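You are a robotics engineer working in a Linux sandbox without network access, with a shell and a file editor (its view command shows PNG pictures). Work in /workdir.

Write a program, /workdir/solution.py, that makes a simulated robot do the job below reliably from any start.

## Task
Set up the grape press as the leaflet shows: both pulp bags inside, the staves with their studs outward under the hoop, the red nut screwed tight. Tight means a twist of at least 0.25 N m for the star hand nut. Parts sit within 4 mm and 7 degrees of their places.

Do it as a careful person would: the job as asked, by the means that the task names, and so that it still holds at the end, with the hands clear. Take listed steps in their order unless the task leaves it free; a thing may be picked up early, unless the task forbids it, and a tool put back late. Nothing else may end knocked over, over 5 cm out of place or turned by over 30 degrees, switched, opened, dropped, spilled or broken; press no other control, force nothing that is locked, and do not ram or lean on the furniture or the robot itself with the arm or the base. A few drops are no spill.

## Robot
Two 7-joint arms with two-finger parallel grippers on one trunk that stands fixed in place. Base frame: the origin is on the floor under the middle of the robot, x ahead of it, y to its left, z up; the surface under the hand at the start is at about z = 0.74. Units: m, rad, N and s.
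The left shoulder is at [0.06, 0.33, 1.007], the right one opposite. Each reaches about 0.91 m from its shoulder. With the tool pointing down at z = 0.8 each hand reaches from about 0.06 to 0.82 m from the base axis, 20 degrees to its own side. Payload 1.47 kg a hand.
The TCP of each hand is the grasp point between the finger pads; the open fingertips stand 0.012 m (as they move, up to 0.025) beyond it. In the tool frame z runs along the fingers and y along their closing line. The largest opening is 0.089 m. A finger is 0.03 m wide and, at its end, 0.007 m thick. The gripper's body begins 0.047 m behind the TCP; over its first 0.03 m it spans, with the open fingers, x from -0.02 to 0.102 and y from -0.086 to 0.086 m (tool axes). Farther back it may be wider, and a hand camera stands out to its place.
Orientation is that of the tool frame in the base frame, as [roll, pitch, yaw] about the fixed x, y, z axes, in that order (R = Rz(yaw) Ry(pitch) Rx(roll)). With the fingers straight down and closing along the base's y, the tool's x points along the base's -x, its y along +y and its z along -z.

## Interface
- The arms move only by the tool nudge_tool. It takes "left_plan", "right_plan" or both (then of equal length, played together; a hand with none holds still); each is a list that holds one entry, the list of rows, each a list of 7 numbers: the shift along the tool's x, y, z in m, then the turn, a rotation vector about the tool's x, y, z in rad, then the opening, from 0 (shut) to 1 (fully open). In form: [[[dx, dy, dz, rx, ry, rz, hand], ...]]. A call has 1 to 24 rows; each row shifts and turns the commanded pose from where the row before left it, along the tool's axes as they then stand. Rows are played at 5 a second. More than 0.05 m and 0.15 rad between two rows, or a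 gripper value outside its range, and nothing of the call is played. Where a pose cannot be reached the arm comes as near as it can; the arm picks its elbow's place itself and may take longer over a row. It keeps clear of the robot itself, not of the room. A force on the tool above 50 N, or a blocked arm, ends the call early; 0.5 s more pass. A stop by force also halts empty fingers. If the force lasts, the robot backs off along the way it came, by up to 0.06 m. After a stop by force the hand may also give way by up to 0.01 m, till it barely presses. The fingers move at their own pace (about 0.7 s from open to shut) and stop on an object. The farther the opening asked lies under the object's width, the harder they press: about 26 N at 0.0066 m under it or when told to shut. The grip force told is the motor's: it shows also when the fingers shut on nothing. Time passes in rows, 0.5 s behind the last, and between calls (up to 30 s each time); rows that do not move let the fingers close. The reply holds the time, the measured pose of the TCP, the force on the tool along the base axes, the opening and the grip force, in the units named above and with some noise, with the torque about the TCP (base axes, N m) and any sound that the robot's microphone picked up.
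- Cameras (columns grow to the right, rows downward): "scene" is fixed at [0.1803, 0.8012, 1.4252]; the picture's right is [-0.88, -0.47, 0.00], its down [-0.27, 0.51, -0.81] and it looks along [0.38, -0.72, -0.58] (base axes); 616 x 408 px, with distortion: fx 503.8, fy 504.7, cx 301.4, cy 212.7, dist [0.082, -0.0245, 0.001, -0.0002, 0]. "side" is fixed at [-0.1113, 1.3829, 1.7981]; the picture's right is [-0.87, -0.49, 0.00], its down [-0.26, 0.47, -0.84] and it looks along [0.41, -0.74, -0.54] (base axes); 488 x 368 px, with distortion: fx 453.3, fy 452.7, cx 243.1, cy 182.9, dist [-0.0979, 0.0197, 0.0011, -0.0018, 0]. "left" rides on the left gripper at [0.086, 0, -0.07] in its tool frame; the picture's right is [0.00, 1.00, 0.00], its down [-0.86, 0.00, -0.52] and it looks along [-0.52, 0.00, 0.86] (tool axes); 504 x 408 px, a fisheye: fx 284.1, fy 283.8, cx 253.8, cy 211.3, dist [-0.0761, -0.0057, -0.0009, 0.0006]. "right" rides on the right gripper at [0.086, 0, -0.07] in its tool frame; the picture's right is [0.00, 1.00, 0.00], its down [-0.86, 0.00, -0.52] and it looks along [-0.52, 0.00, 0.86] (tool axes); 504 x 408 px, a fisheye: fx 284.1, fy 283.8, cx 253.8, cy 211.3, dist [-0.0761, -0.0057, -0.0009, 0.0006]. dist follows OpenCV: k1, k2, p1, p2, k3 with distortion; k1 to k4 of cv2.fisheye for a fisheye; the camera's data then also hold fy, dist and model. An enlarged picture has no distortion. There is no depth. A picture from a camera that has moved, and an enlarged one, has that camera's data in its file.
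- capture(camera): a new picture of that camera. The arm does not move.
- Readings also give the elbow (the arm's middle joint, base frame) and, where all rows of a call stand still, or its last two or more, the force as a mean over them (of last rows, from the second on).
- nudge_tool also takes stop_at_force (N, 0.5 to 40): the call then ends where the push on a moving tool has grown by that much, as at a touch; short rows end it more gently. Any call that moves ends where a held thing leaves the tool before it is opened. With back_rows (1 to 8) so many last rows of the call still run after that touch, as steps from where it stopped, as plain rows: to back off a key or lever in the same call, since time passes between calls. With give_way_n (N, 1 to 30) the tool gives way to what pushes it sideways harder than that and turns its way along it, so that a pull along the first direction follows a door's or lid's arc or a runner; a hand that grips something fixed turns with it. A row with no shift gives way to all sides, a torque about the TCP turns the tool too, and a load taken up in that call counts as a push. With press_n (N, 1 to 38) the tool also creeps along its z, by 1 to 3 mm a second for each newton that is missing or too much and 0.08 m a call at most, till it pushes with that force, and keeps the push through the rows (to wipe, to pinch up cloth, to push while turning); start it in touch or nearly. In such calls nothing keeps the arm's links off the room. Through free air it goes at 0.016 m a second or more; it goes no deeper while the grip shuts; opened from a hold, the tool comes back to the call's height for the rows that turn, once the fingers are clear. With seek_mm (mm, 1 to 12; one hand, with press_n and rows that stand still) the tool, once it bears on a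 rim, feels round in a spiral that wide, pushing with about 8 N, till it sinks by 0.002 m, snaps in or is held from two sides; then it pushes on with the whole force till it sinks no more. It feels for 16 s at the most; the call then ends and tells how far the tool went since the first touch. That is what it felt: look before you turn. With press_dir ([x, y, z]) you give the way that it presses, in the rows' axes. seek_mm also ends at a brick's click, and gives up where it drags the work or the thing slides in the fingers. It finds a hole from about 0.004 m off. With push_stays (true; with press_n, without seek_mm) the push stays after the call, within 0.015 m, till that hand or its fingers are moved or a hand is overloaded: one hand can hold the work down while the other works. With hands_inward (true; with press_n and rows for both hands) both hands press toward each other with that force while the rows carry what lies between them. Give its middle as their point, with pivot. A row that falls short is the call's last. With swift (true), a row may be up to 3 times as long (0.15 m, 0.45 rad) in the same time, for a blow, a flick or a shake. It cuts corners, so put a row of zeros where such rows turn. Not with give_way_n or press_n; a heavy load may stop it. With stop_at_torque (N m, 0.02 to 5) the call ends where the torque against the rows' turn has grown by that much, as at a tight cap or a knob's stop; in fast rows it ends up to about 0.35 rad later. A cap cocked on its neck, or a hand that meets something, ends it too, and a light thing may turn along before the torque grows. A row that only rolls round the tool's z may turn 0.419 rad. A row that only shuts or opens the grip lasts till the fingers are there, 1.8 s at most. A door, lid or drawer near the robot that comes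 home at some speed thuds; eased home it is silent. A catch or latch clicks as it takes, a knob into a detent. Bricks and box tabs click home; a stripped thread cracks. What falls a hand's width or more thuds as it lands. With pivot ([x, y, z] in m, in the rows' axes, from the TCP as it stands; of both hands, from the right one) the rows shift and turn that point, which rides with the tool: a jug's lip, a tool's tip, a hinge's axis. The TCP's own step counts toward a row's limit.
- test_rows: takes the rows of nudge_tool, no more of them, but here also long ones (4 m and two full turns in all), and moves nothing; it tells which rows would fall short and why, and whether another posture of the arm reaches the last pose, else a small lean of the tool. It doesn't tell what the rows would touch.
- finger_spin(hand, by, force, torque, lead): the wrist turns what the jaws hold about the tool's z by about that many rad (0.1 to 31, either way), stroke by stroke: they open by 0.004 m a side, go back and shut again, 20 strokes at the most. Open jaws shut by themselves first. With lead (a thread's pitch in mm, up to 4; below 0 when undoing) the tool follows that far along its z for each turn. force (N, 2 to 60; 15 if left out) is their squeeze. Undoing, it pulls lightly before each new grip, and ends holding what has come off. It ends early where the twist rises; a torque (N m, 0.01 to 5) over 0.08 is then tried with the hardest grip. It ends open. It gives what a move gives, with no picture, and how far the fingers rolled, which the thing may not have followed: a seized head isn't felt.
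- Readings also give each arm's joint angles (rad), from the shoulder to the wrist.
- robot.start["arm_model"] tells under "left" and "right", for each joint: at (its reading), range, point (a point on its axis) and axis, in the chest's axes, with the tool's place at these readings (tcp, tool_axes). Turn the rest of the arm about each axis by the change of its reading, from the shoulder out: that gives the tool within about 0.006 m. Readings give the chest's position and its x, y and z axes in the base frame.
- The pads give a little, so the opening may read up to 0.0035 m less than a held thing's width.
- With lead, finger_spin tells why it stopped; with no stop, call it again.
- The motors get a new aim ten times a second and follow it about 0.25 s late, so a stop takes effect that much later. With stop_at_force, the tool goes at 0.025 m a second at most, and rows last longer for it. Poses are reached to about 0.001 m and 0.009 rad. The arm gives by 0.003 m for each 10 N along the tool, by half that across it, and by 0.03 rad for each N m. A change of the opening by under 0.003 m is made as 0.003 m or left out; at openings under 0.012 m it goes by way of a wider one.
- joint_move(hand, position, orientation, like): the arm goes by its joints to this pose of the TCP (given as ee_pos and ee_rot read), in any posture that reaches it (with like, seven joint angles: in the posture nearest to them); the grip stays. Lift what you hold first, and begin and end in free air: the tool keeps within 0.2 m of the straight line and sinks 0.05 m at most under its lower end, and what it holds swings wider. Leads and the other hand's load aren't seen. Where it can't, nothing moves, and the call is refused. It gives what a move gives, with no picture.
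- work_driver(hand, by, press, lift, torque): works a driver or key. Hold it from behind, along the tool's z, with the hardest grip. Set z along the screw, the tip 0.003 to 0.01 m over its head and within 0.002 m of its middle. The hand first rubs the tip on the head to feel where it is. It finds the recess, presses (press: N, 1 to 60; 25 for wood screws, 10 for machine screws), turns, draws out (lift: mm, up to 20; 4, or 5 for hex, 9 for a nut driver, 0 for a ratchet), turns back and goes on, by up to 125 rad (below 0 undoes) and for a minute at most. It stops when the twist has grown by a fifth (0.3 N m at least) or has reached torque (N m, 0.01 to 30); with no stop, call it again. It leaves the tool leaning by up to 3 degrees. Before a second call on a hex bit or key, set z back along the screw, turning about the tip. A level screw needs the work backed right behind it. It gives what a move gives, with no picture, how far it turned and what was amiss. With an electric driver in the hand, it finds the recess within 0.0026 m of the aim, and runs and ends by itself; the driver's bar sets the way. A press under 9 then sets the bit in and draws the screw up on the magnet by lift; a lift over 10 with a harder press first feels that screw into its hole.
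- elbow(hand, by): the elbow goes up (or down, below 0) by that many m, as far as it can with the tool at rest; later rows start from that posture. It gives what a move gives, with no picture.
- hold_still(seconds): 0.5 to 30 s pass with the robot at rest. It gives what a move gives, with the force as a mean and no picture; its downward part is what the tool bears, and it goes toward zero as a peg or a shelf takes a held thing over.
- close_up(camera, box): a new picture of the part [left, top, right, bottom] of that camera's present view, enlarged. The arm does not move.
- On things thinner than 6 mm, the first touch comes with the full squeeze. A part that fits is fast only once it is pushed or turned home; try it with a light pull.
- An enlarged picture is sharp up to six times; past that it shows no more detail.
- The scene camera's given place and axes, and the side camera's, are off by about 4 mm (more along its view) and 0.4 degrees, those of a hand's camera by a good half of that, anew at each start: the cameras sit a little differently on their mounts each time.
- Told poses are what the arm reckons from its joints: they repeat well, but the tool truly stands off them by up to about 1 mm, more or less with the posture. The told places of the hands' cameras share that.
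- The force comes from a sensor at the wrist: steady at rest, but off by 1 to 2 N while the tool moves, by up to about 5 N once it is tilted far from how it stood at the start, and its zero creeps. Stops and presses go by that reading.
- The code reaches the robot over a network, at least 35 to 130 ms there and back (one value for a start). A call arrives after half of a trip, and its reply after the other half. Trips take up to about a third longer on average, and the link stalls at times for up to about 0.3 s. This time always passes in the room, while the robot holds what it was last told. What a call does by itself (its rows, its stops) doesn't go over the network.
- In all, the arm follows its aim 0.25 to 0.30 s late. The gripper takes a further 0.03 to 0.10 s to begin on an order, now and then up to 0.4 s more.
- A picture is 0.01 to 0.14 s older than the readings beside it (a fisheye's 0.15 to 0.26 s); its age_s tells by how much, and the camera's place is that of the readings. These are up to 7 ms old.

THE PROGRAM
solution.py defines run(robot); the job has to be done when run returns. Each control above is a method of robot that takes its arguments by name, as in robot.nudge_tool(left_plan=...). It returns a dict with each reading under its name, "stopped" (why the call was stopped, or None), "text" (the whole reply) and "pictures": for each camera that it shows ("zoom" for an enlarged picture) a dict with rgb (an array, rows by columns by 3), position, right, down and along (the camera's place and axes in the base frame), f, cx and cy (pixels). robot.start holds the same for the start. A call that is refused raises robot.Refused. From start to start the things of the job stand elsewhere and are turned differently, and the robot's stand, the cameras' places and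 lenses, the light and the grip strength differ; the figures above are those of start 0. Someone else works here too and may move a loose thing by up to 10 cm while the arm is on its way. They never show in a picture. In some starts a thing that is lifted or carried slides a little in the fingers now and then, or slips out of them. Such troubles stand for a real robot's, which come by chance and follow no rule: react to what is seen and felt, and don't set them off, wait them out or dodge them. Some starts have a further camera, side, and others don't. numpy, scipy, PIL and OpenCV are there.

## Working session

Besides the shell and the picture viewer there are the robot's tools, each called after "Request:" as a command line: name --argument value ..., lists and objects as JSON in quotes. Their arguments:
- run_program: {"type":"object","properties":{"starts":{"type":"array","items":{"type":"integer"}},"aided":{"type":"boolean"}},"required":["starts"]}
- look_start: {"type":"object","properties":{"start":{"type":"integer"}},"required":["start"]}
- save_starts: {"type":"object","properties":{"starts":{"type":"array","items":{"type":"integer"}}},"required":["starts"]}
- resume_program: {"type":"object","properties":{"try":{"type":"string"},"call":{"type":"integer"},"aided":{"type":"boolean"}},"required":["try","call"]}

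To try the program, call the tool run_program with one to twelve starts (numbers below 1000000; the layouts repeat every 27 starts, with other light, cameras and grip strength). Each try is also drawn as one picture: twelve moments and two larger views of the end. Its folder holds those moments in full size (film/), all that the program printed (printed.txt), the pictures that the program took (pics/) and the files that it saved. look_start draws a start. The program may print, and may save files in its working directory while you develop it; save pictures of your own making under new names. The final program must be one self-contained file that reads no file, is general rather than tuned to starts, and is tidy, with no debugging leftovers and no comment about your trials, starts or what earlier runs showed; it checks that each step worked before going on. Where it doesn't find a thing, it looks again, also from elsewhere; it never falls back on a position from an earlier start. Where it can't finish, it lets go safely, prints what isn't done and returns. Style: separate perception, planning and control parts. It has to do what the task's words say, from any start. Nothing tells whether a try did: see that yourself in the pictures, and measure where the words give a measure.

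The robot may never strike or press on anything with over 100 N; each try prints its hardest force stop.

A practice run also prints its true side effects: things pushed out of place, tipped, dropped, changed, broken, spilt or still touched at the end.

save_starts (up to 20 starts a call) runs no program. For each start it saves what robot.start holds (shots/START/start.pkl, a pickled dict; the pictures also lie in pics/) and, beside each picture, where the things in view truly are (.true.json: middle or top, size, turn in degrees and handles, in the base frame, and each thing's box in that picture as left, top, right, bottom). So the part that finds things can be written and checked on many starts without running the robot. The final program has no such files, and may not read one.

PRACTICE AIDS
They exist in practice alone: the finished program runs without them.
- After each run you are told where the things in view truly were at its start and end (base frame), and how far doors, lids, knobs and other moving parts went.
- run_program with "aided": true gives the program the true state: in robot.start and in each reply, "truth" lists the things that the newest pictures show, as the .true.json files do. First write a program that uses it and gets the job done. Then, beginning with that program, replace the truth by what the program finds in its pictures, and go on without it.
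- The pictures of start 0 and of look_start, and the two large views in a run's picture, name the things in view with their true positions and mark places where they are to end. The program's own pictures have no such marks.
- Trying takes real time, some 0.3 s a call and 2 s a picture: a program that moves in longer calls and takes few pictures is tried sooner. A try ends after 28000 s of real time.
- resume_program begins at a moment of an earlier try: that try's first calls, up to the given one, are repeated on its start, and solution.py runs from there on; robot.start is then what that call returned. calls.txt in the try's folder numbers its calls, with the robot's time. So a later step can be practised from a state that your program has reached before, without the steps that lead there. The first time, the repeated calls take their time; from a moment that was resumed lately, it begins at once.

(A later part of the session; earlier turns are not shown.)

View /workdir/v/a.png

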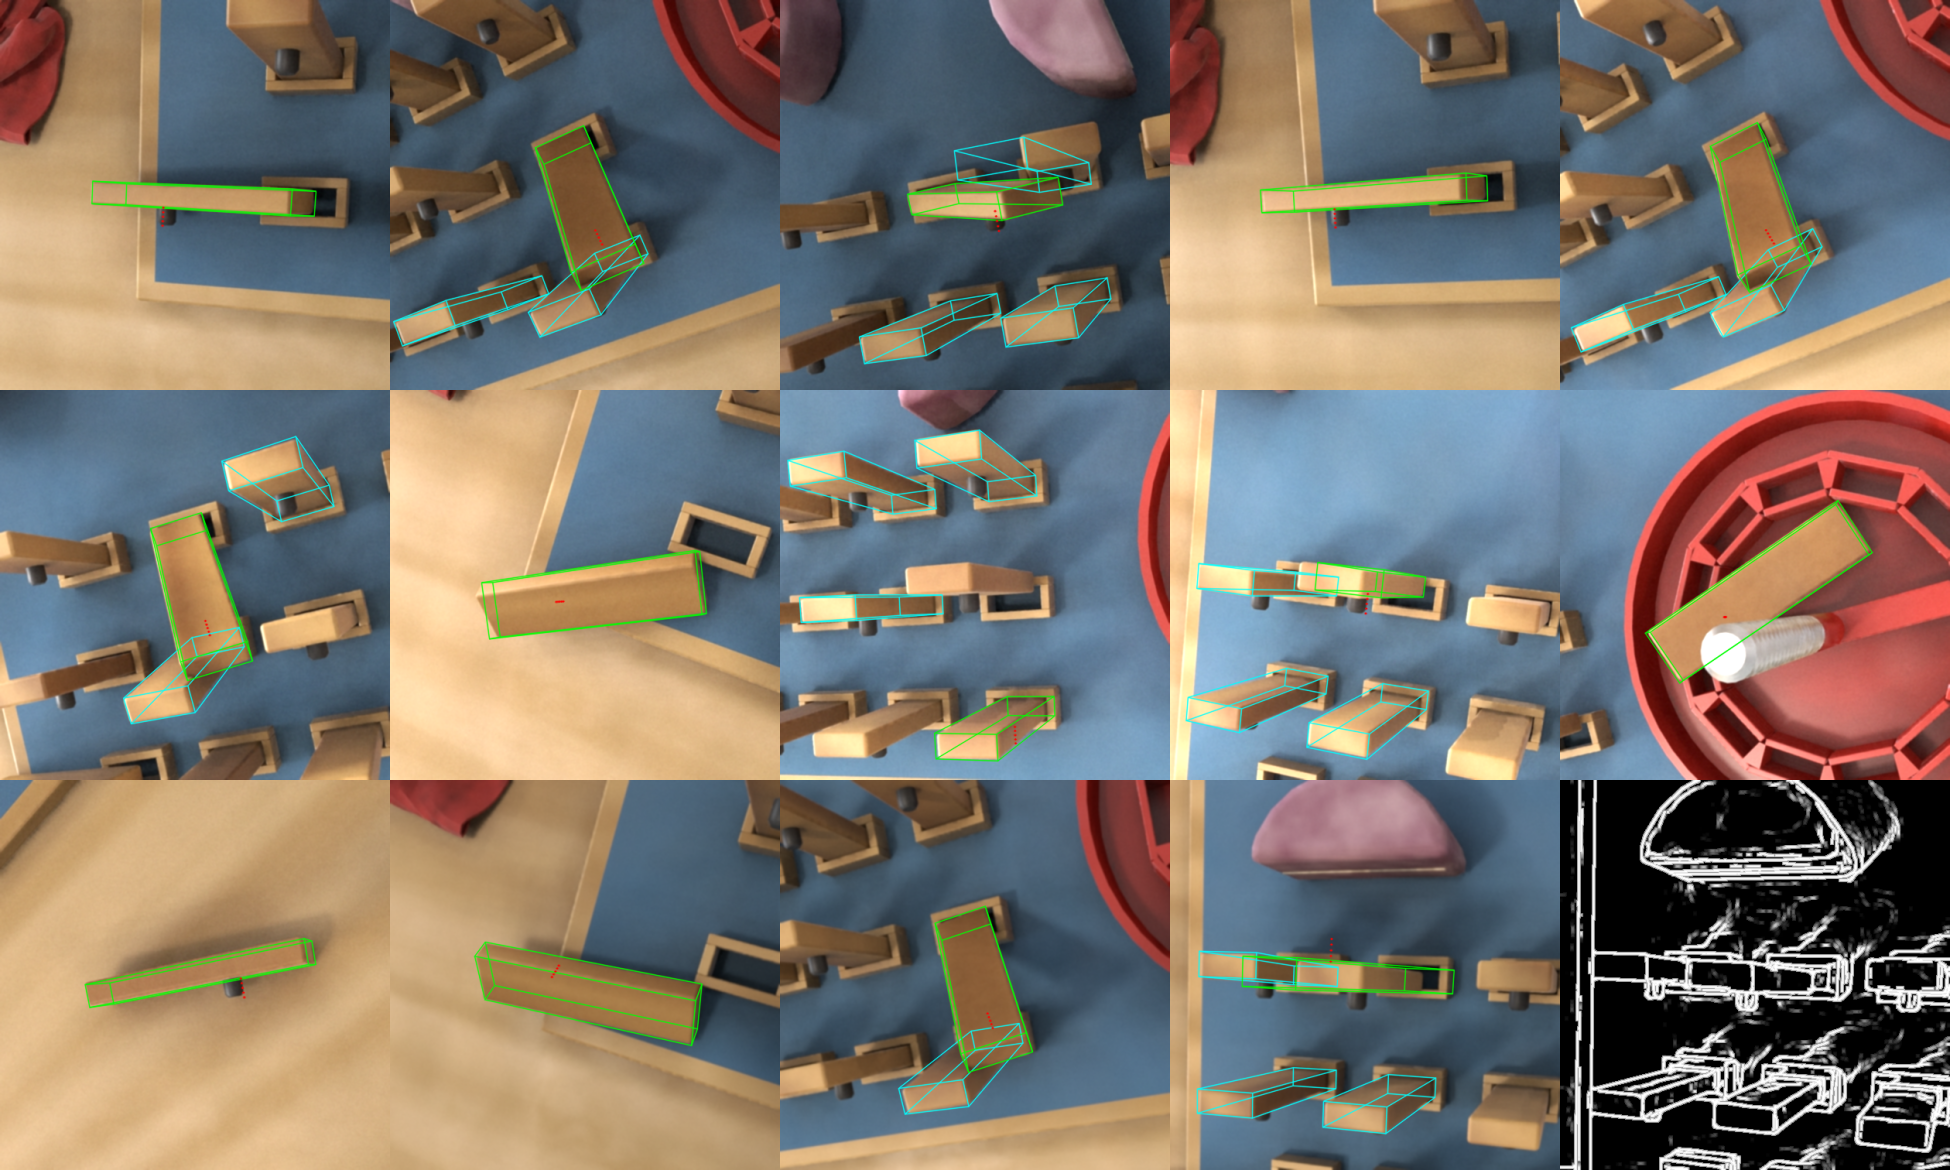

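```bash
cd /workdir && wc -l src/*.py && cat mk.sh build.sh && cat dev/m_all.py && cat src/a_base.py src/b_kit.py
```

```text
  156 src/a_base.py
  132 src/b_kit.py
  351 src/c_see.py
   40 src/d_see2.py
  135 src/d_see2a.py
   33 src/d_see2b.py
  154 src/d_see3.py
  182 src/e_plan.py
  140 src/f_plan2.py
  192 src/g_control.py
  392 src/h_job.py
 1907 total
#!/bin/bash
cd /workdir; cat dev/harness.py "$1" > /tmp/main.py; ./build.sh /tmp/main.py
#!/bin/bash
# usage: build.sh main.py [final]
cd /workdir
cat src/[a-y]_*.py "$1" > solution.py
if [ "$2" = final ]; then sed -i '/# dbg$/d' solution.py; fi
python3 -m py_compile solution.py && python3 -m pyflakes solution.py 2>/dev/null
def main(robot):
    job = Job(robot)
    for name, step in job.steps().items():
        try: step()
        except (Trouble, robot.Refused) as e:
            print(traceback.format_exc()); checkpoint(job, 'trouble')
            for a in job.arms.values(): a.glance()
            robot.capture(camera='scene'); print('TROUBLE', name, repr(e)); return
        checkpoint(job, name)
    job.withdraw(); print('ALL DONE')
"""Sets up the grape press: pulp bags, staves, hoop, plate, washer and star nut.

The parts of this file, in order: geometry, the kit, perception, planning, control, the job.
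Poses are 4 x 4 matrices in the robot's base frame; units are m, rad, N and s.
"""
import collections
import copy
import itertools

import cv2
import numpy as np
from scipy.ndimage import map_coordinates
from scipy.optimize import least_squares, linear_sum_assignment
from scipy.spatial import ConvexHull
from scipy.spatial.transform import Rotation


class Trouble(Exception):
    """A step did not work, and the job cannot go on."""


class Setback(Trouble):
    """A step did not work this time, and may be begun anew."""


# ======================================================================================
# Geometry
# ======================================================================================

DEG = np.pi / 180
UP = np.array([0.0, 0.0, 1.0])
FINGERS_DOWN = np.diag([1.0, -1.0, -1.0, 1.0])
inverse = np.linalg.inv
norm = np.linalg.norm


def shift(x=0.0, y=0.0, z=0.0):
    pose = np.eye(4)
    pose[:3, 3] = x, y, z
    return pose


def spin(x=0.0, y=0.0, z=0.0):
    """The turn with this rotation vector."""
    pose = np.eye(4)
    pose[:3, :3] = cv2.Rodrigues(np.array([x, y, z], float))[0]
    return pose


def offset(values):
    """A shift and a rotation vector, six numbers, as a pose."""
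    return shift(*values[:3]) @ spin(*values[3:6])


def turn_of(pose):
    return Rotation.from_matrix(pose[:3, :3]).as_rotvec()


def place(pose, points):
    return np.asarray(points, float) @ pose[:3, :3].T + pose[:3, 3]


def moved(pose, by):
    return shift(*by) @ pose


def turned(pose, by, about=None):
    """The pose turned by a rotation vector in base axes, about a point or its own origin."""
    about = pose[:3, 3] if about is None else np.asarray(about)
    return shift(*about) @ spin(*by) @ shift(*-about) @ pose


def unit(vector):
    return vector / (norm(vector, axis=-1, keepdims=True) + 1e-12)


def wrap(angle, period=2 * np.pi):
    return (angle + period / 2) % period - period / 2


def bearing(vector):
    return np.arctan2(vector[1], vector[0])


def swing(a, b):
    """The rotation vector of the least turn that takes direction a to direction b."""
    axis = np.cross(a, b)
    return unit(axis) * np.arctan2(norm(axis), a @ b)


def tilt_of(pose):
    return np.arccos(np.clip(pose[2, 2], -1, 1))


def levelled(pose):
    return turned(pose, swing(pose[:3, 2], UP))


def tool_pose(position, heading, pitch=0.0):
    """Fingers down, the camera on the side of `heading`, the fingers leaning toward it by `pitch`."""
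    return shift(*position) @ spin(z=heading) @ FINGERS_DOWN @ spin(y=pitch)


def lean_and_heading(tool):
    lean = swing(-UP, tool[:3, 2])
    return lean, bearing((spin(*-lean) @ tool)[:3, 0])


def circle(radius, z, count=48):
    angles = np.linspace(0, 2 * np.pi, count, endpoint=False)
    return np.stack([radius * np.cos(angles), radius * np.sin(angles), np.full(count, z)], 1)


class Solid:
    """A box, or an upright cylinder, by the pose of its middle and its half sizes."""

    def __init__(self, pose, half, is_round=False):
        self.pose, self.half, self.is_round = pose, np.array(half, float), is_round

    def at(self, pose):
        return Solid(pose @ self.pose, self.half, self.is_round)

    def distance(self, points):
        local = np.abs((points - self.pose[:3, 3]) @ self.pose[:3, :3])
        if self.is_round:
            beyond = np.stack([np.hypot(local[..., 0], local[..., 1]), local[..., 2]], -1) - self.half[1:]
        else:
            beyond = local - self.half
        return norm(np.maximum(beyond, 0), axis=-1) + np.minimum(beyond.max(-1), 0)

    def surface(self, spacing):
        grid = np.meshgrid(*[np.linspace(-h, h, int(2 * h / spacing) + 2) for h in self.half])
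        points = np.stack(grid, -1).reshape(-1, 3)
        points = points[(np.abs(points) > self.half - 1e-9).any(1)]
        if self.is_round:
            flat = points[:, :2]
            points[:, :2] = unit(flat) * np.abs(flat).max(1, keepdims=True)
        return place(self.pose, points)


def box(x, y, z):
    """The box that spans these three ranges."""
    low, high = np.sort(np.array([x, y, z], float)).T
    return Solid(shift(*(low + high) / 2), (high - low) / 2)


def cylinder(radius, bottom, top):
    return Solid(shift(z=(bottom + top) / 2), (radius, radius, (top - bottom) / 2), True)


def clearance(points, solids, far=0.03):
    """The least distance from the points to the solids, `far` at most."""
    middle = (points.min(0) + points.max(0)) / 2
    extent = norm(points.max(0) - middle)
    return min([far] + [s.distance(points).min() for s in solids if s.distance(middle) < extent + far])


# ======================================================================================
# The kit: sizes of the parts, and the places that the leaflet gives them
# ======================================================================================
# The press frame lies on the mat under the spindle. The spout points along its -x and
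# the rib runs along its y. A part's frame lies in the middle of its underside.

TABLE_Z = 0.74
BOARD_THICKNESS = 0.012
MAT_Z = TABLE_Z + BOARD_THICKNESS
BOARD_X, BOARD_Y = (-0.120, 0.180), (-0.395, 0.395)

PAN_RADIUS, PAN_RIM_INSIDE, PAN_HEIGHT, PAN_FLOOR = 0.0935, 0.089, 0.040, 0.026
SOCKET_RADIUS, SOCKET_HALF_DEPTH, SOCKET_HALF_WIDTH, RING_OUTSIDE = 0.0605, 0.0056, 0.0131, 0.069
SPINDLE_RADIUS, SPINDLE_TOP = 0.006, 0.158
SOCKET_STEPS = ([60, 30, 0, -30, -60, -90], [90, 120, 150, 180, 210, 240])

STAVE_THICKNESS, STAVE_WIDTH, STAVE_HEIGHT, STUD_HEIGHT = 0.010, 0.025, 0.095, 0.065
RACK_X, RACK_Y = (-0.075, -0.020, 0.035), (0.155, 0.210, 0.265, 0.320)
RACK_HEIGHT = 0.015

BAG_THICKNESS, BAG_LENGTH, BAG_HEIGHT, BAG_BEVEL = 0.040, 0.096, 0.055, 0.007
BAG_FROM_SPINDLE = 0.029

HOOP_RADIUS, HOOP_THICKNESS, HOOP_BAND, HOOP_ON_BARS = 0.0685, 0.0016, 0.0125, 0.008
HANDLE_RADIUS, HANDLE_WIDTH, HANDLE_TOP = 0.0888, 0.018, 0.036
PLATE_RADIUS, PLATE_DISC, HUB_RADIUS, PLATE_HEIGHT, HOLE_RADIUS = 0.052, 0.012, 0.021, 0.047, 0.0076
WASHER_RADIUS, WASHER_HEIGHT = 0.017, 0.012
NUT_RADIUS, NUT_HEIGHT, WING_RADIUS, WING_THICKNESS, WING_BOTTOM = 0.0149, 0.025, 0.0278, 0.0072, 0.009
WING_ROUNDING, NUT_TORQUE, THREAD_PITCH = 0.0022, 0.25, 0.002


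def socket_pose(press, azimuth):
    """Where a stave stands in its socket; the stave's x is the way its stud points."""
    return press @ spin(z=azimuth * DEG) @ shift(SOCKET_RADIUS, 0, PAN_FLOOR)


def pocket_pose(press, side):
    """Where a bag stands, beyond the rib (side 0) or before it (1); its x is toward its round side."""
    return press @ spin(z=side * np.pi) @ shift(BAG_FROM_SPINDLE, 0, PAN_FLOOR)


def seat_height(kind):
    """How high above the mat a part's underside ends."""
    plate = PAN_FLOOR + BAG_HEIGHT
    return {"hoop": PAN_FLOOR + STUD_HEIGHT + 0.004, "plate": plate, "washer": plate + PLATE_HEIGHT,
            "nut": plate + PLATE_HEIGHT + WASHER_HEIGHT}[kind]


def bag_corners(scale, z):
    """The outline of a bag at one height: a half round with blunt ends."""
    arc = circle(0.0484, z, 48)
    arc = arc[arc[:, 0] > 0.012] - (BAG_FROM_SPINDLE, 0, 0)
    ends = [[x, side * y, z] for side in (1, -1) for x, y in ((-0.0194, 0.0436), (-0.0154, 0.0464))]
    return np.vstack([arc, ends]) * (scale, scale, 1)


def rounded(solid, radius):
    """Points on a box with rounded edges."""
    core = np.array(list(itertools.product((1, -1), repeat=3))) * (solid.half - radius)
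    ways = unit(np.array([way for way in itertools.product((0, 1), repeat=3) if any(way)], float))
    return place(solid.pose, np.vstack([corner + radius * np.sign(corner) * ways for corner in core]))


def drum(radius, bottom, top):
    return np.vstack([circle(radius, bottom), circle(radius, top)])


def pair(half):
    return -half, half


WINGS = [box(pair(WING_RADIUS), pair(WING_THICKNESS / 2), (WING_BOTTOM, NUT_HEIGHT - 0.0005)).at(spin(z=a))
         for a in (0, np.pi / 2)]

HANDLES = [box(pair(0.0067), pair(HANDLE_WIDTH / 2), (0.001, HANDLE_TOP)).at(shift(y=s * HANDLE_RADIUS)) for s in (1, -1)]

SOLIDS = {
    "stave": [box(pair(STAVE_THICKNESS / 2), pair(STAVE_WIDTH / 2), (0, STAVE_HEIGHT)),
              box((0, 0.013), pair(0.004), (STUD_HEIGHT - 0.004, STUD_HEIGHT + 0.004))],
    "bag": [box((-0.02, x), pair(y), (0, BAG_HEIGHT))
            for x, y in ((-0.008, 0.048), (0.004, 0.040), (0.013, 0.031), (0.020, 0.018))],
    "hoop": [box((HOOP_RADIUS - 0.002, HOOP_RADIUS + 0.002), pair(0.019), (0, HOOP_BAND)).at(spin(z=k * 30 * DEG))
             for k in range(12)]
    + HANDLES,
    "plate": [cylinder(PLATE_RADIUS, 0, PLATE_DISC), cylinder(HUB_RADIUS, 0, PLATE_HEIGHT)],
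    "washer": [cylinder(WASHER_RADIUS, 0, WASHER_HEIGHT)],
    "nut": [cylinder(NUT_RADIUS, 0, NUT_HEIGHT)] + WINGS,
}

PIECES = {
    "pan": [drum(PAN_RADIUS, 0.012, PAN_HEIGHT)],
    "stave": [SOLIDS["stave"][0].surface(1.0)],
    "bag": [np.vstack([bag_corners(0.9, 0.0005), bag_corners(1, BAG_BEVEL),
                       bag_corners(1, BAG_HEIGHT - BAG_BEVEL), bag_corners(0.9, BAG_HEIGHT - 0.0005)])],
    "hoop": [s.surface(1.0) for s in SOLIDS["hoop"]],
    "plate": [drum(PLATE_RADIUS, 0, PLATE_DISC), drum(HUB_RADIUS, 0, PLATE_HEIGHT)],
    "washer": [drum(WASHER_RADIUS, 0, WASHER_HEIGHT)],
    "nut": [drum(NUT_RADIUS, 0, NUT_HEIGHT)] + [rounded(wing, WING_ROUNDING) for wing in WINGS],
}
CORNERS = {kind: np.vstack(pieces) for kind, pieces in PIECES.items()}


class Part:
    """A loose part and where it is believed to be."""

    def __init__(self, kind, pose):
        self.kind, self.pose, self.is_placed = kind, pose, False

    def solids(self):
        return [s.at(self.pose) for s in SOLIDS[self.kind]]

    def corners(self):
        return place(self.pose, CORNERS[self.kind])

    def radius(self):
        return norm(self.corners() - self.middle(), axis=1).max()

    def middle(self):
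        return place(self.pose, [0, 0, CORNERS[self.kind][:, 2].max() / 2])


FIXTURES = {
    "table": [box(pair(2), pair(2), (-0.2, -BOARD_THICKNESS))],
    "board": [box(BOARD_X, BOARD_Y, (-0.02, 0))],
    "leaflet": [box((0, 0.10), (-0.205, 0.230), (0, 0.305)).at(shift(0.198, 0, -BOARD_THICKNESS) @ spin(y=27 * DEG))],
    "pan": [cylinder(PAN_RADIUS, 0, PAN_HEIGHT), box((-0.115, 0), pair(0.008), (0, PAN_FLOOR))],
    "spindle": [cylinder(SPINDLE_RADIUS, 0, SPINDLE_TOP)],
    "holders": [box((x - 0.009, x + 0.009), (y - 0.017, y + 0.017), (0, RACK_HEIGHT)) for x in RACK_X for y in RACK_Y],
    "bars": [box((-0.11, 0.04), (y - 0.006, y + 0.006), (0, HOOP_ON_BARS)) for y in (-0.19, -0.29)],
}
```

```bash
cd /workdir && cat src/h_job.py
```

```text
# ======================================================================================
# The job
# ======================================================================================

def survey_pose(hand):
    return tool_pose((0.56, 0.27 * SIDE[hand], 1.10), 0.0, 31 * DEG)


def rest_pose(hand):
    return tool_pose((0.40, 0.46 * SIDE[hand], 1.03), 0.25 * SIDE[hand], 10 * DEG)


class Job:
    def __init__(self, robot):
        self.link = Link(robot)
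        self.arms = {hand: Arm(self.link, hand) for hand in HANDS}
        self.press = None
        self.parts = []
        self.clutter = []
        self.rack = []

    def log(self, *words):  # dbg
        print(f"[{self.link.readings['time_s']:.0f}s #{self.link.robot.count}]", *words)  # dbg

    def solids(self, *without):
        """Everything on the table, but for some parts or named fixtures."""
        fixed = [s.at(self.press) for name, solids in FIXTURES.items() if name not in without for s in solids]
        return fixed + self.clutter + [s for part in self.parts if part not in without for s in part.solids()]

    def use(self, hand):
        """The arm, with the other one out of its way."""
        for other in self.arms.values():
            if other.name != hand and norm(other.aim[:3, 3] - rest_pose(other.name)[:3, 3]) > 0.02:
                other.travel(rest_pose(other.name))
        return self.arms[hand]

    # ------------------------------------------------------------------ looking round

    def wide_views(self):
        """A look over the whole table with each hand."""
        for arm in self.arms.values():
            arm.open_to(FULL_GAP)
            arm.move_by(max(1.06 - arm.aim[2, 3], 0) * UP)
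            arm.swing_to(survey_pose(arm.name))
        return [arm.glance() for arm in self.arms.values()]

    def survey(self):
        """Finds the press and the loose parts, and tells each hand's camera how it sits."""
        for arm, view in zip(self.arms.values(), self.wide_views()):
            arm.cast = colour_cast(view)
        views = [arm.glance() for arm in self.arms.values()]
        self.press = find_press(views)
        if self.press is None:
            raise Trouble("the press is not in sight")
        self.rack = [Part("stave", self.press @ shift(x, y, 0) @ spin(z=np.pi)) for x in RACK_X for y in RACK_Y]
        self.parts += self.rack
        seen = {hand: self.calibrate(self.use(hand)) for hand in reversed(HANDS)}
        for stave in self.rack:
            stave.pose = seen["left"] @ inverse(self.press) @ stave.pose
        self.press = seen["left"]
        self.arms["right"].bias = seen["right"] @ inverse(self.press)
        for kind in ("bag", "bag", "hoop", "plate", "washer", "nut"):
            part = Part(kind, shift(z=-1))
            part.pose = next(iter(self.candidates(views, part)), part.pose)
            self.parts.append(part)
            self.log("spotted", kind, place(inverse(self.press), part.pose[:3, 3]).round(3))  # dbg

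    def calibrate(self, arm):
        """Gives the press frame as this arm finds it."""
        target, views = place(self.press, PAN_HEIGHT * UP), []
        for twist, pitch in np.array([(-70, 10), (0, 30), (70, 10)]) * DEG:
            arm.travel(view_pose(arm.name, target, 0.27, self.solids(), twist * SIDE[arm.name], pitch), rest=True)
            views.append(arm.zoom(place(self.press, CORNERS["pan"]), 0.025))
        press, arm.mount_error, share = calibrate(views, self.press)
        self.log("calibrated", arm.name, press[:3, 3].round(4), round(bearing(press[:, 0]) / DEG, 2), round(share, 2))  # dbg
        if share < 0.3:
            raise Trouble("the pan does not show clearly")
        return press

    def lookalikes(self, part, margin=0.0):
        """What a picture could pass off for the part."""
        pan = [cylinder(PAN_RADIUS + margin, 0, PAN_HEIGHT)] if margin or part.kind == "nut" else []
        return [s.at(self.press) for s in FIXTURES["leaflet"] + pan]

    def candidates(self, views, part):
        """Where wide views suggest that the part lies."""
        twins = [other.middle() for other in self.parts if other.kind == part.kind and other is not part]
        return [pose for pose in rough_poses(views, part.kind, self.press, self.lookalikes(part, 0.025))
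                if all(norm((pose[:3, 3] - twin)[:2]) > 0.05 for twin in twins)]

    def inspect(self, part):
        """Looks closely, from two sides, for a part about where it is expected; tells whether it is there."""
        arm, views = self.use(nearer_hand(part.middle())), []
        arm.open_to(FULL_GAP)
        stands = [view_pose(arm.name, part.middle(), 0.27, self.solids(), sideways=side) for side in degrees(-18, 18)]
        for stand in sorted(stands, key=lambda pose: norm(pose[:3, 3] - arm.aim[:3, 3])):
            arm.travel(stand, rest=True)
            if not views:
                near = [(norm((pose[:3, 3] - part.middle())[:2]), pose) for pose in self.candidates([arm.glance()], part)]
                distance, pose = min(near, key=lambda one: one[0], default=(0, None))
                if 0.012 < distance < 0.14:
                    self.log("  elsewhere", part.kind, round(distance, 3))  # dbg
                    part.pose = pose
            views.append(arm.zoom(part.middle()[None], part.radius() + 0.025))
        pose = recognise(views, part, self.press, self.lookalikes(part), self.solids(part, "table", "board"))
        if pose is not None:
            part.pose = pose
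        return pose is not None

    def locate(self, part):
        """Finds just how a loose part lies: where it was last seen, or else anywhere on the table."""
        if part.pose[2, 3] > 0 and (self.inspect(part) or self.inspect(part)):
            return
        for part.pose in self.candidates(self.wide_views(), part)[:3]:
            if self.inspect(part):
                return
        raise Trouble(f"the {part.kind} is not to be found")

    # --------------------------------------------------------------- taking and leaving

    def fetch(self, part, goals):
        """Takes up a part so that it can go to one of the goals, by way of a handier spot if need be.
        Gives the arm and its goal."""
        for _ in range(6):
            self.locate(part)
            others = self.solids(part)
            exact = plan_exact(part, goals, others)
            way = exact or plan_staging(part, self.press, goals, others)
            if way is None:
                raise Trouble(f"the {part.kind} lies where no hand can take it")
            arm = self.use(way.hand)
            self.log("way", part.kind, "exact" if exact else "staging", way.hand, "cost", round(way.cost, 1), "lean", [round(np.arccos(-t[2, 2]) / DEG) for t in (part.pose @ way.grasp.taking, way.goal @ way.grasp.holding)])  # dbg
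            if self.take(arm, part, way.grasp):
                if exact:
                    return arm, arm.bias @ way.goal
                self.put_down(arm, way.goal)
        raise Trouble(f"the {part.kind} does not stay in the fingers")

    def is_there(self, arm, part, tolerance):
        """Looks whether a part stands where it is believed to."""
        pose = look_again(arm.zoom(part.corners(), 0.015), part, shift(*part.middle()), [0.003, 0.003, 0, 0, 0, 0.03],
                          self.solids(part, "table", "board", "pan") + arm.solids())
        return pose is not None and norm(Part(part.kind, pose).middle() - part.middle()) < tolerance

    def take(self, arm, part, grasp):
        """Grips a part and lifts it; tells whether that worked."""
        arm.open_to(open_gap(part.kind, grasp))
        before = within_reach(arm.name, part.pose @ grasp.taking @ shift(z=-APPROACH), 0.004)
        arm.travel(before, rest=True)
        if not self.is_there(arm, part, 0.004):
            return False
        arm.move(part.pose @ grasp.taking, stop_at_force=5)
        if norm((arm.pose - part.pose @ grasp.taking)[:3, 3]) < 0.004:
            holding = grasp.holding.copy()
            holding[:3, 3] += holding[:3, :3] @ ((inverse(part.pose @ grasp.taking) @ arm.pose)[:3, 3] * (1, 0, 1))
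            if arm.grip(part, holding, grasp.width - 0.008, grasp.width + 0.008):
                arm.move(within_reach(arm.name, moved(arm.aim, 0.03 * UP), 0.004))
                return True
            arm.set_gap(open_gap(part.kind, grasp))
        arm.move(before)
        return False

    def put_down(self, arm, spot):
        """Sets what the hand holds on the table."""
        arm.travel(within_reach(arm.name, moved(spot, 0.012 * UP) @ arm.grasp, 0.004), rest=True)
        arm.move(moved(spot, -0.012 * UP) @ arm.grasp, step=0.002, stop_at_force=2.5)
        self.log("put down", place(inverse(spot), arm.held_pose()[:3, 3]).round(4), arm.force)  # dbg
        self.leave(arm, 0.02)

    @staticmethod
    def leave(arm, wider):
        arm.release(wider)
        arm.move(within_reach(arm.name, arm.aim @ shift(z=-APPROACH), 0.004))

    def see_held(self, arm):
        """Looks whether what the hand holds has slid in the fingers."""
        part = arm.held
        part.pose = arm.held_pose()
        view = arm.zoom(part.corners(), 0.012)
        pose = look_again(view, part, arm.pose, [0.003, 0, 0.003, 0, 0.04, 0], arm.solids() + self.solids(part, "table", "board", "pan"))
        if pose is not None:
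            part.pose, arm.grasp = pose, inverse(pose) @ arm.pose

    def lower(self, arm, goal, play):
        """Lowers what the hand holds onto its goal, feeling round for the way if it rests more than
        `play` above. Gives how far above it ends."""
        foot = inverse(arm.grasp)[:3, 3]
        arm.centre(foot, goal[:3, 3])
        for attempt in range(2):
            if attempt:
                self.wiggle(arm, 0.003)
            arm.move_by((goal[2, 3] - 0.003 - place(arm.pose, foot)[2]) * UP, step=0.002, stop_at_force=3)
            self.log("  lowered", ((place(arm.pose, foot) - goal[:3, 3]) * 1000).round(1), arm.force, arm.read("moment"))  # dbg
            above = place(arm.pose, foot)[2] - goal[2, 3]
            if above <= play or arm.held.kind == "hoop":
                break
        return above

    # --------------------------------------------------------------------------- bags

    def set_bag(self, bag):
        taken = [other.pose for other in self.parts if other.kind == "bag" and other.is_placed]
        arm, pocket = self.fetch(bag, seats("bag", self.press, taken))
        arm.travel(within_reach(arm.name, pocket @ shift(0.014, 0, 0.028) @ arm.grasp, 0.004), rest=True)
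        arm.zoom(place(arm.held_pose(), CORNERS["bag"]), 0.012)  # dbg
        arm.move(pocket @ shift(0, 0, 0.020) @ arm.grasp, stop_at_force=4)
        if self.lower(arm, pocket, 0.008) > 0.008:
            arm.move(moved(arm.aim, 0.012 * UP + 0.014 * pocket[:3, 0]))
            raise Setback("a bag does not go into the pan")
        self.leave(arm, 0.004)
        bag.is_placed = True
        self.log("placed", self.is_there(arm, bag, 0.003))  # dbg

    # ------------------------------------------------------------------------- staves

    def set_staves(self):
        for number, step in enumerate(SOCKET_STEPS):
            waiting = [socket_pose(self.press, a) for later in SOCKET_STEPS[number:] for a in later]
            choice = assign_staves(self.rack, waiting)
            moves = [(self.rack[choice[k]], waiting[k]) for k in range(len(step))]
            for stave, socket in sorted(moves, key=lambda move: stave_ways(move[0].pose, move[1])[0][1], reverse=True):
                self.set_stave(stave, socket)
                self.rack.remove(stave)

    def set_stave(self, stave, socket):
        others = self.solids(stave)
        for _, hand, grasp, lean in stave_ways(stave.pose, socket):
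            entry = socket_entry(hand, socket, lean)
            if (room(stave.pose @ grasp, STAVE_GAP, others) > 0.003
                    and room(look_pose(entry, grasp), STAVE_THICKNESS, others, (0, 0.04), UP) > 0.002):
                break
        else:
            raise Trouble("no arm can bring a stave to its socket")
        arm = self.use(hand)
        self.log("stave", hand, "az", round(bearing(socket[:, 0]) / DEG), "pitch", round(np.arcsin(grasp[2, 0]) / DEG), "lean", round(lean / DEG), "slack", round(slack(hand, entry @ grasp), 3))  # dbg
        self.take_stave(arm, stave, grasp)
        self.seat_stave(arm, stave, entry)

    def take_stave(self, arm, stave, grasp):
        arm.open_to(STAVE_GAP)
        arm.travel(within_reach(arm.name, moved(stave.pose @ grasp, 0.035 * UP), 0.004), rest=True)
        found = find_rack_stave(arm.zoom(stave.corners(), 0.015), stave.pose, self.solids(stave))
        if found is not None: self.log("rack", ((inverse(stave.pose) @ found)[:3, 3] * 1000).round(1))  # dbg
        if arm.move(stave.pose @ grasp, stop_at_force=8):
            raise Trouble("the fingers met something")
        if not arm.grip(stave, inverse(stave.pose) @ arm.pose, 0.007, 0.013):
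            raise Trouble("no stave")
        arm.grasp = shift(x=-arm.grasp[0, 3]) @ arm.grasp
        arm.move_by(0.022 * UP)

    def aim_stave(self, arm, entry):
        """Looks at the stave's foot and the socket together; gives the socket's mouth as seen."""
        stave = arm.held
        view = arm.zoom(np.vstack([place(arm.held_pose(), [[0, 0, 0], [0, 0, 0.05]]), entry[:3, 3]]), 0.028)
        others = self.solids(stave, "pan", "board", "table")
        stave.pose, stave_share = see_held_stave(view, arm.held_pose(), others)
        press, pan_share = see_pan(view, arm.bias @ self.press, others + stave.solids() + arm.solids())
        self.log("seen stave", ((inverse(arm.held_pose()) @ stave.pose)[:3, 3] * 1000).round(1), (turn_of(inverse(arm.held_pose()) @ stave.pose) * 1000).round(), round(stave_share, 2), "pan", ((press - self.press)[:2, 3] * 1000).round(1), round(pan_share, 2))  # dbg
        if stave_share > 0.4:
            arm.grasp = inverse(stave.pose) @ arm.pose
        return (press @ inverse(self.press) if pan_share > 0.3 else arm.bias) @ entry

    def seat_stave(self, arm, stave, entry):
        depth = PAN_HEIGHT - PAN_FLOOR
        for attempt in range(4):
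            look = within_reach(arm.name, look_pose(entry, arm.grasp), 0.004)
            if attempt:
                arm.play([moved(arm.aim, 0.012 * UP), look], rest=True)
            else:
                arm.travel(look, rest=True)
            mouth = self.aim_stave(arm, entry)
            foot = inverse(arm.grasp)[:3, 3]
            arm.play([moved(mouth, 0.008 * UP) @ arm.grasp, moved(mouth, 0.003 * UP) @ arm.grasp], rest=True)
            e0 = (place(inverse(mouth), place(arm.pose, foot)) * 1000).round(1)  # dbg
            arm.centre(foot, mouth[:3, 3])
            e1 = (place(inverse(mouth), place(arm.pose, foot)) * 1000).round(1)  # dbg
            stop = arm.move_by(-0.008 * mouth[:3, 2], step=0.001, stop_at_force=3)
            self.log("probe", e0, e1, (place(inverse(mouth), place(arm.pose, foot)) * 1000).round(1), bool(stop), arm.force)  # dbg
            if mouth[2, 3] - place(arm.pose, foot)[2] < 0.003:
                arm.zoom(place(arm.held_pose(), [[0, 0, 0]]), 0.02)  # dbg
                self.wiggle(arm, 0.003)
                self.log("wiggle", (place(inverse(mouth), place(arm.pose, foot)) * 1000).round(1), arm.force)  # dbg
            if mouth[2, 3] - place(arm.pose, foot)[2] >= 0.003:
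                stop = arm.move(moved(arm.aim, (mouth[2, 3] - depth - 0.004 - place(arm.pose, foot)[2]) * mouth[:3, 2]), step=0.002, stop_at_force=4)
                self.log("home", (place(inverse(mouth), place(arm.pose, foot)) * 1000).round(1), bool(stop), arm.force)  # dbg
                if mouth[2, 3] - place(arm.pose, foot)[2] >= 0.007:
                    arm.release(0.008)
                    arm.move_by(0.025 * UP)
                    return
        raise Trouble("a stave does not go into its socket")

    @staticmethod
    def wiggle(arm, radius):
        """Presses lightly and feels round for the hole."""
        radii = np.minimum(0.0004 * np.arange(1, 19), radius)
        spiral = [moved(arm.aim, r * spin(z=k * 60 * DEG)[:3, 0]) for k, r in enumerate(radii)]
        down = (-UP @ arm.aim[:3, :3]).tolist()
        arm.play(spiral + [arm.aim], rest=True, press_n=2.5, press_dir=down)


    # ----------------------------------------------------- hoop, plate, washer and nut

    def hover(self, arm, seat, height):
        """Brings what the hand holds over its seat, just above a height over the mat."""
        over = moved(seat, (MAT_Z + height - seat[2, 3]) * UP)
        arm.travel(within_reach(arm.name, moved(over, 0.012 * UP) @ arm.grasp, 0.004), rest=True)
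        self.see_held(arm)
        view = arm.glance()  # dbg
        press, share = see_pan(arm.zoom(place(self.press, CORNERS["pan"]), 0.0), arm.bias @ self.press, self.solids("pan", "board", "table") + arm.solids())  # dbg
        self.log("  pan", ((press - arm.bias @ self.press)[:2, 3] * 1000).round(1), round(share, 2))  # dbg
        arm.move(moved(over, 0.003 * UP) @ arm.grasp, step=0.01, rest=True)
        return over

    def thread_on(self, arm, seat, rim, play):
        """Lowers what the hand holds over a rim at some height, to within `play` of its seat."""
        for _ in range(2):
            self.hover(arm, seat, rim)
            if self.lower(arm, seat, play) <= play:
                return
            arm.zoom(arm.held.corners(), 0.01)  # dbg
            arm.move_by(0.01 * UP)
        raise Setback(f"the {arm.held.kind} does not go on")

    def slip_on(self, part):
        """Lowers the hoop over the staves, or the plate or the washer over the spindle."""
        arm, seat = self.fetch(part, seats(part.kind, self.press, []))
        checkpoint(self, "fetched " + part.kind)  # dbg
        self.thread_on(arm, seat, PAN_FLOOR + STAVE_HEIGHT if part.kind == "hoop" else SPINDLE_TOP, 0.004)
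        self.leave(arm, 0.006)
        part.is_placed = True
        self.log("placed", self.is_there(arm, part, 0.004))  # dbg

    def screw_on(self, nut):
        """Sets the nut on the spindle and turns it till it is tight on the washer."""
        arm, start = self.fetch(nut, seats("nut", self.press, []))
        checkpoint(self, "fetched nut")  # dbg
        seat = moved(start, (seat_height("nut") - SPINDLE_TOP) * UP)
        self.thread_on(arm, seat, SPINDLE_TOP, SPINDLE_TOP - seat_height("nut") - 0.003)
        checkpoint(self, "nut on top")  # dbg
        to_go, grasp = 2 * np.pi * (arm.held_pose() - seat)[2, 3] / THREAD_PITCH, arm.grasp
        for _ in range(8):
            rolled, is_tight = arm.screw(25, 1.3 * NUT_TORQUE)
            to_go -= rolled
            self.log("screwed", rolled, is_tight, round(to_go, 1), arm.pose[:3, 3].round(4))  # dbg
            if is_tight and to_go < 3 * np.pi:
                nut.pose = moved(arm.pose @ inverse(grasp), seat[:3, 3] - (arm.pose @ inverse(grasp))[:3, 3])
                nut.is_placed = True
                arm.move(within_reach(arm.name, moved(arm.aim, APPROACH * UP), 0.004))
                self.log("placed", look_again(arm.zoom(nut.corners(), 0.015), nut, nut.pose, [0, 0, 0.003, 0, 0, 0.1], arm.solids()) is not None)  # dbg
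                return
            if is_tight:
                to_go -= arm.screw(-np.pi, 5 * NUT_TORQUE)[0]
        raise Trouble("the nut does not come tight on the washer")

    # ------------------------------------------------------------------ the whole job

    def keep_at(self, step, part):
        """Does a step, and after a setback begins it anew."""
        for _ in range(4):
            try:
                return step(part)
            except Setback as setback:
                reason = str(setback)
                self.log("SETBACK", reason)  # dbg
                checkpoint(self, "setback")  # dbg
                self.put_back()
        raise Trouble(reason)

    def put_back(self):
        for arm in self.arms.values():
            if arm.held is not None:
                self.put_down(arm, arm.taken_from)

    def for_each(self, kind, step):
        for part in [part for part in self.parts if part.kind == kind]:
            self.keep_at(step, part)

    def steps(self):
        return {"finding the press": self.survey,
                "the pulp bags": lambda: self.for_each("bag", self.set_bag),
                "the staves": self.set_staves,
                "the hoop": lambda: self.for_each("hoop", self.slip_on),
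                "the plate": lambda: self.for_each("plate", self.slip_on),
                "the washer": lambda: self.for_each("washer", self.slip_on),
                "the nut": lambda: self.for_each("nut", self.screw_on)}

    def withdraw(self):
        """Puts back what a hand still holds, and takes both hands away."""
        self.put_back()
        for arm in self.arms.values():
            arm.travel(rest_pose(arm.name))
```

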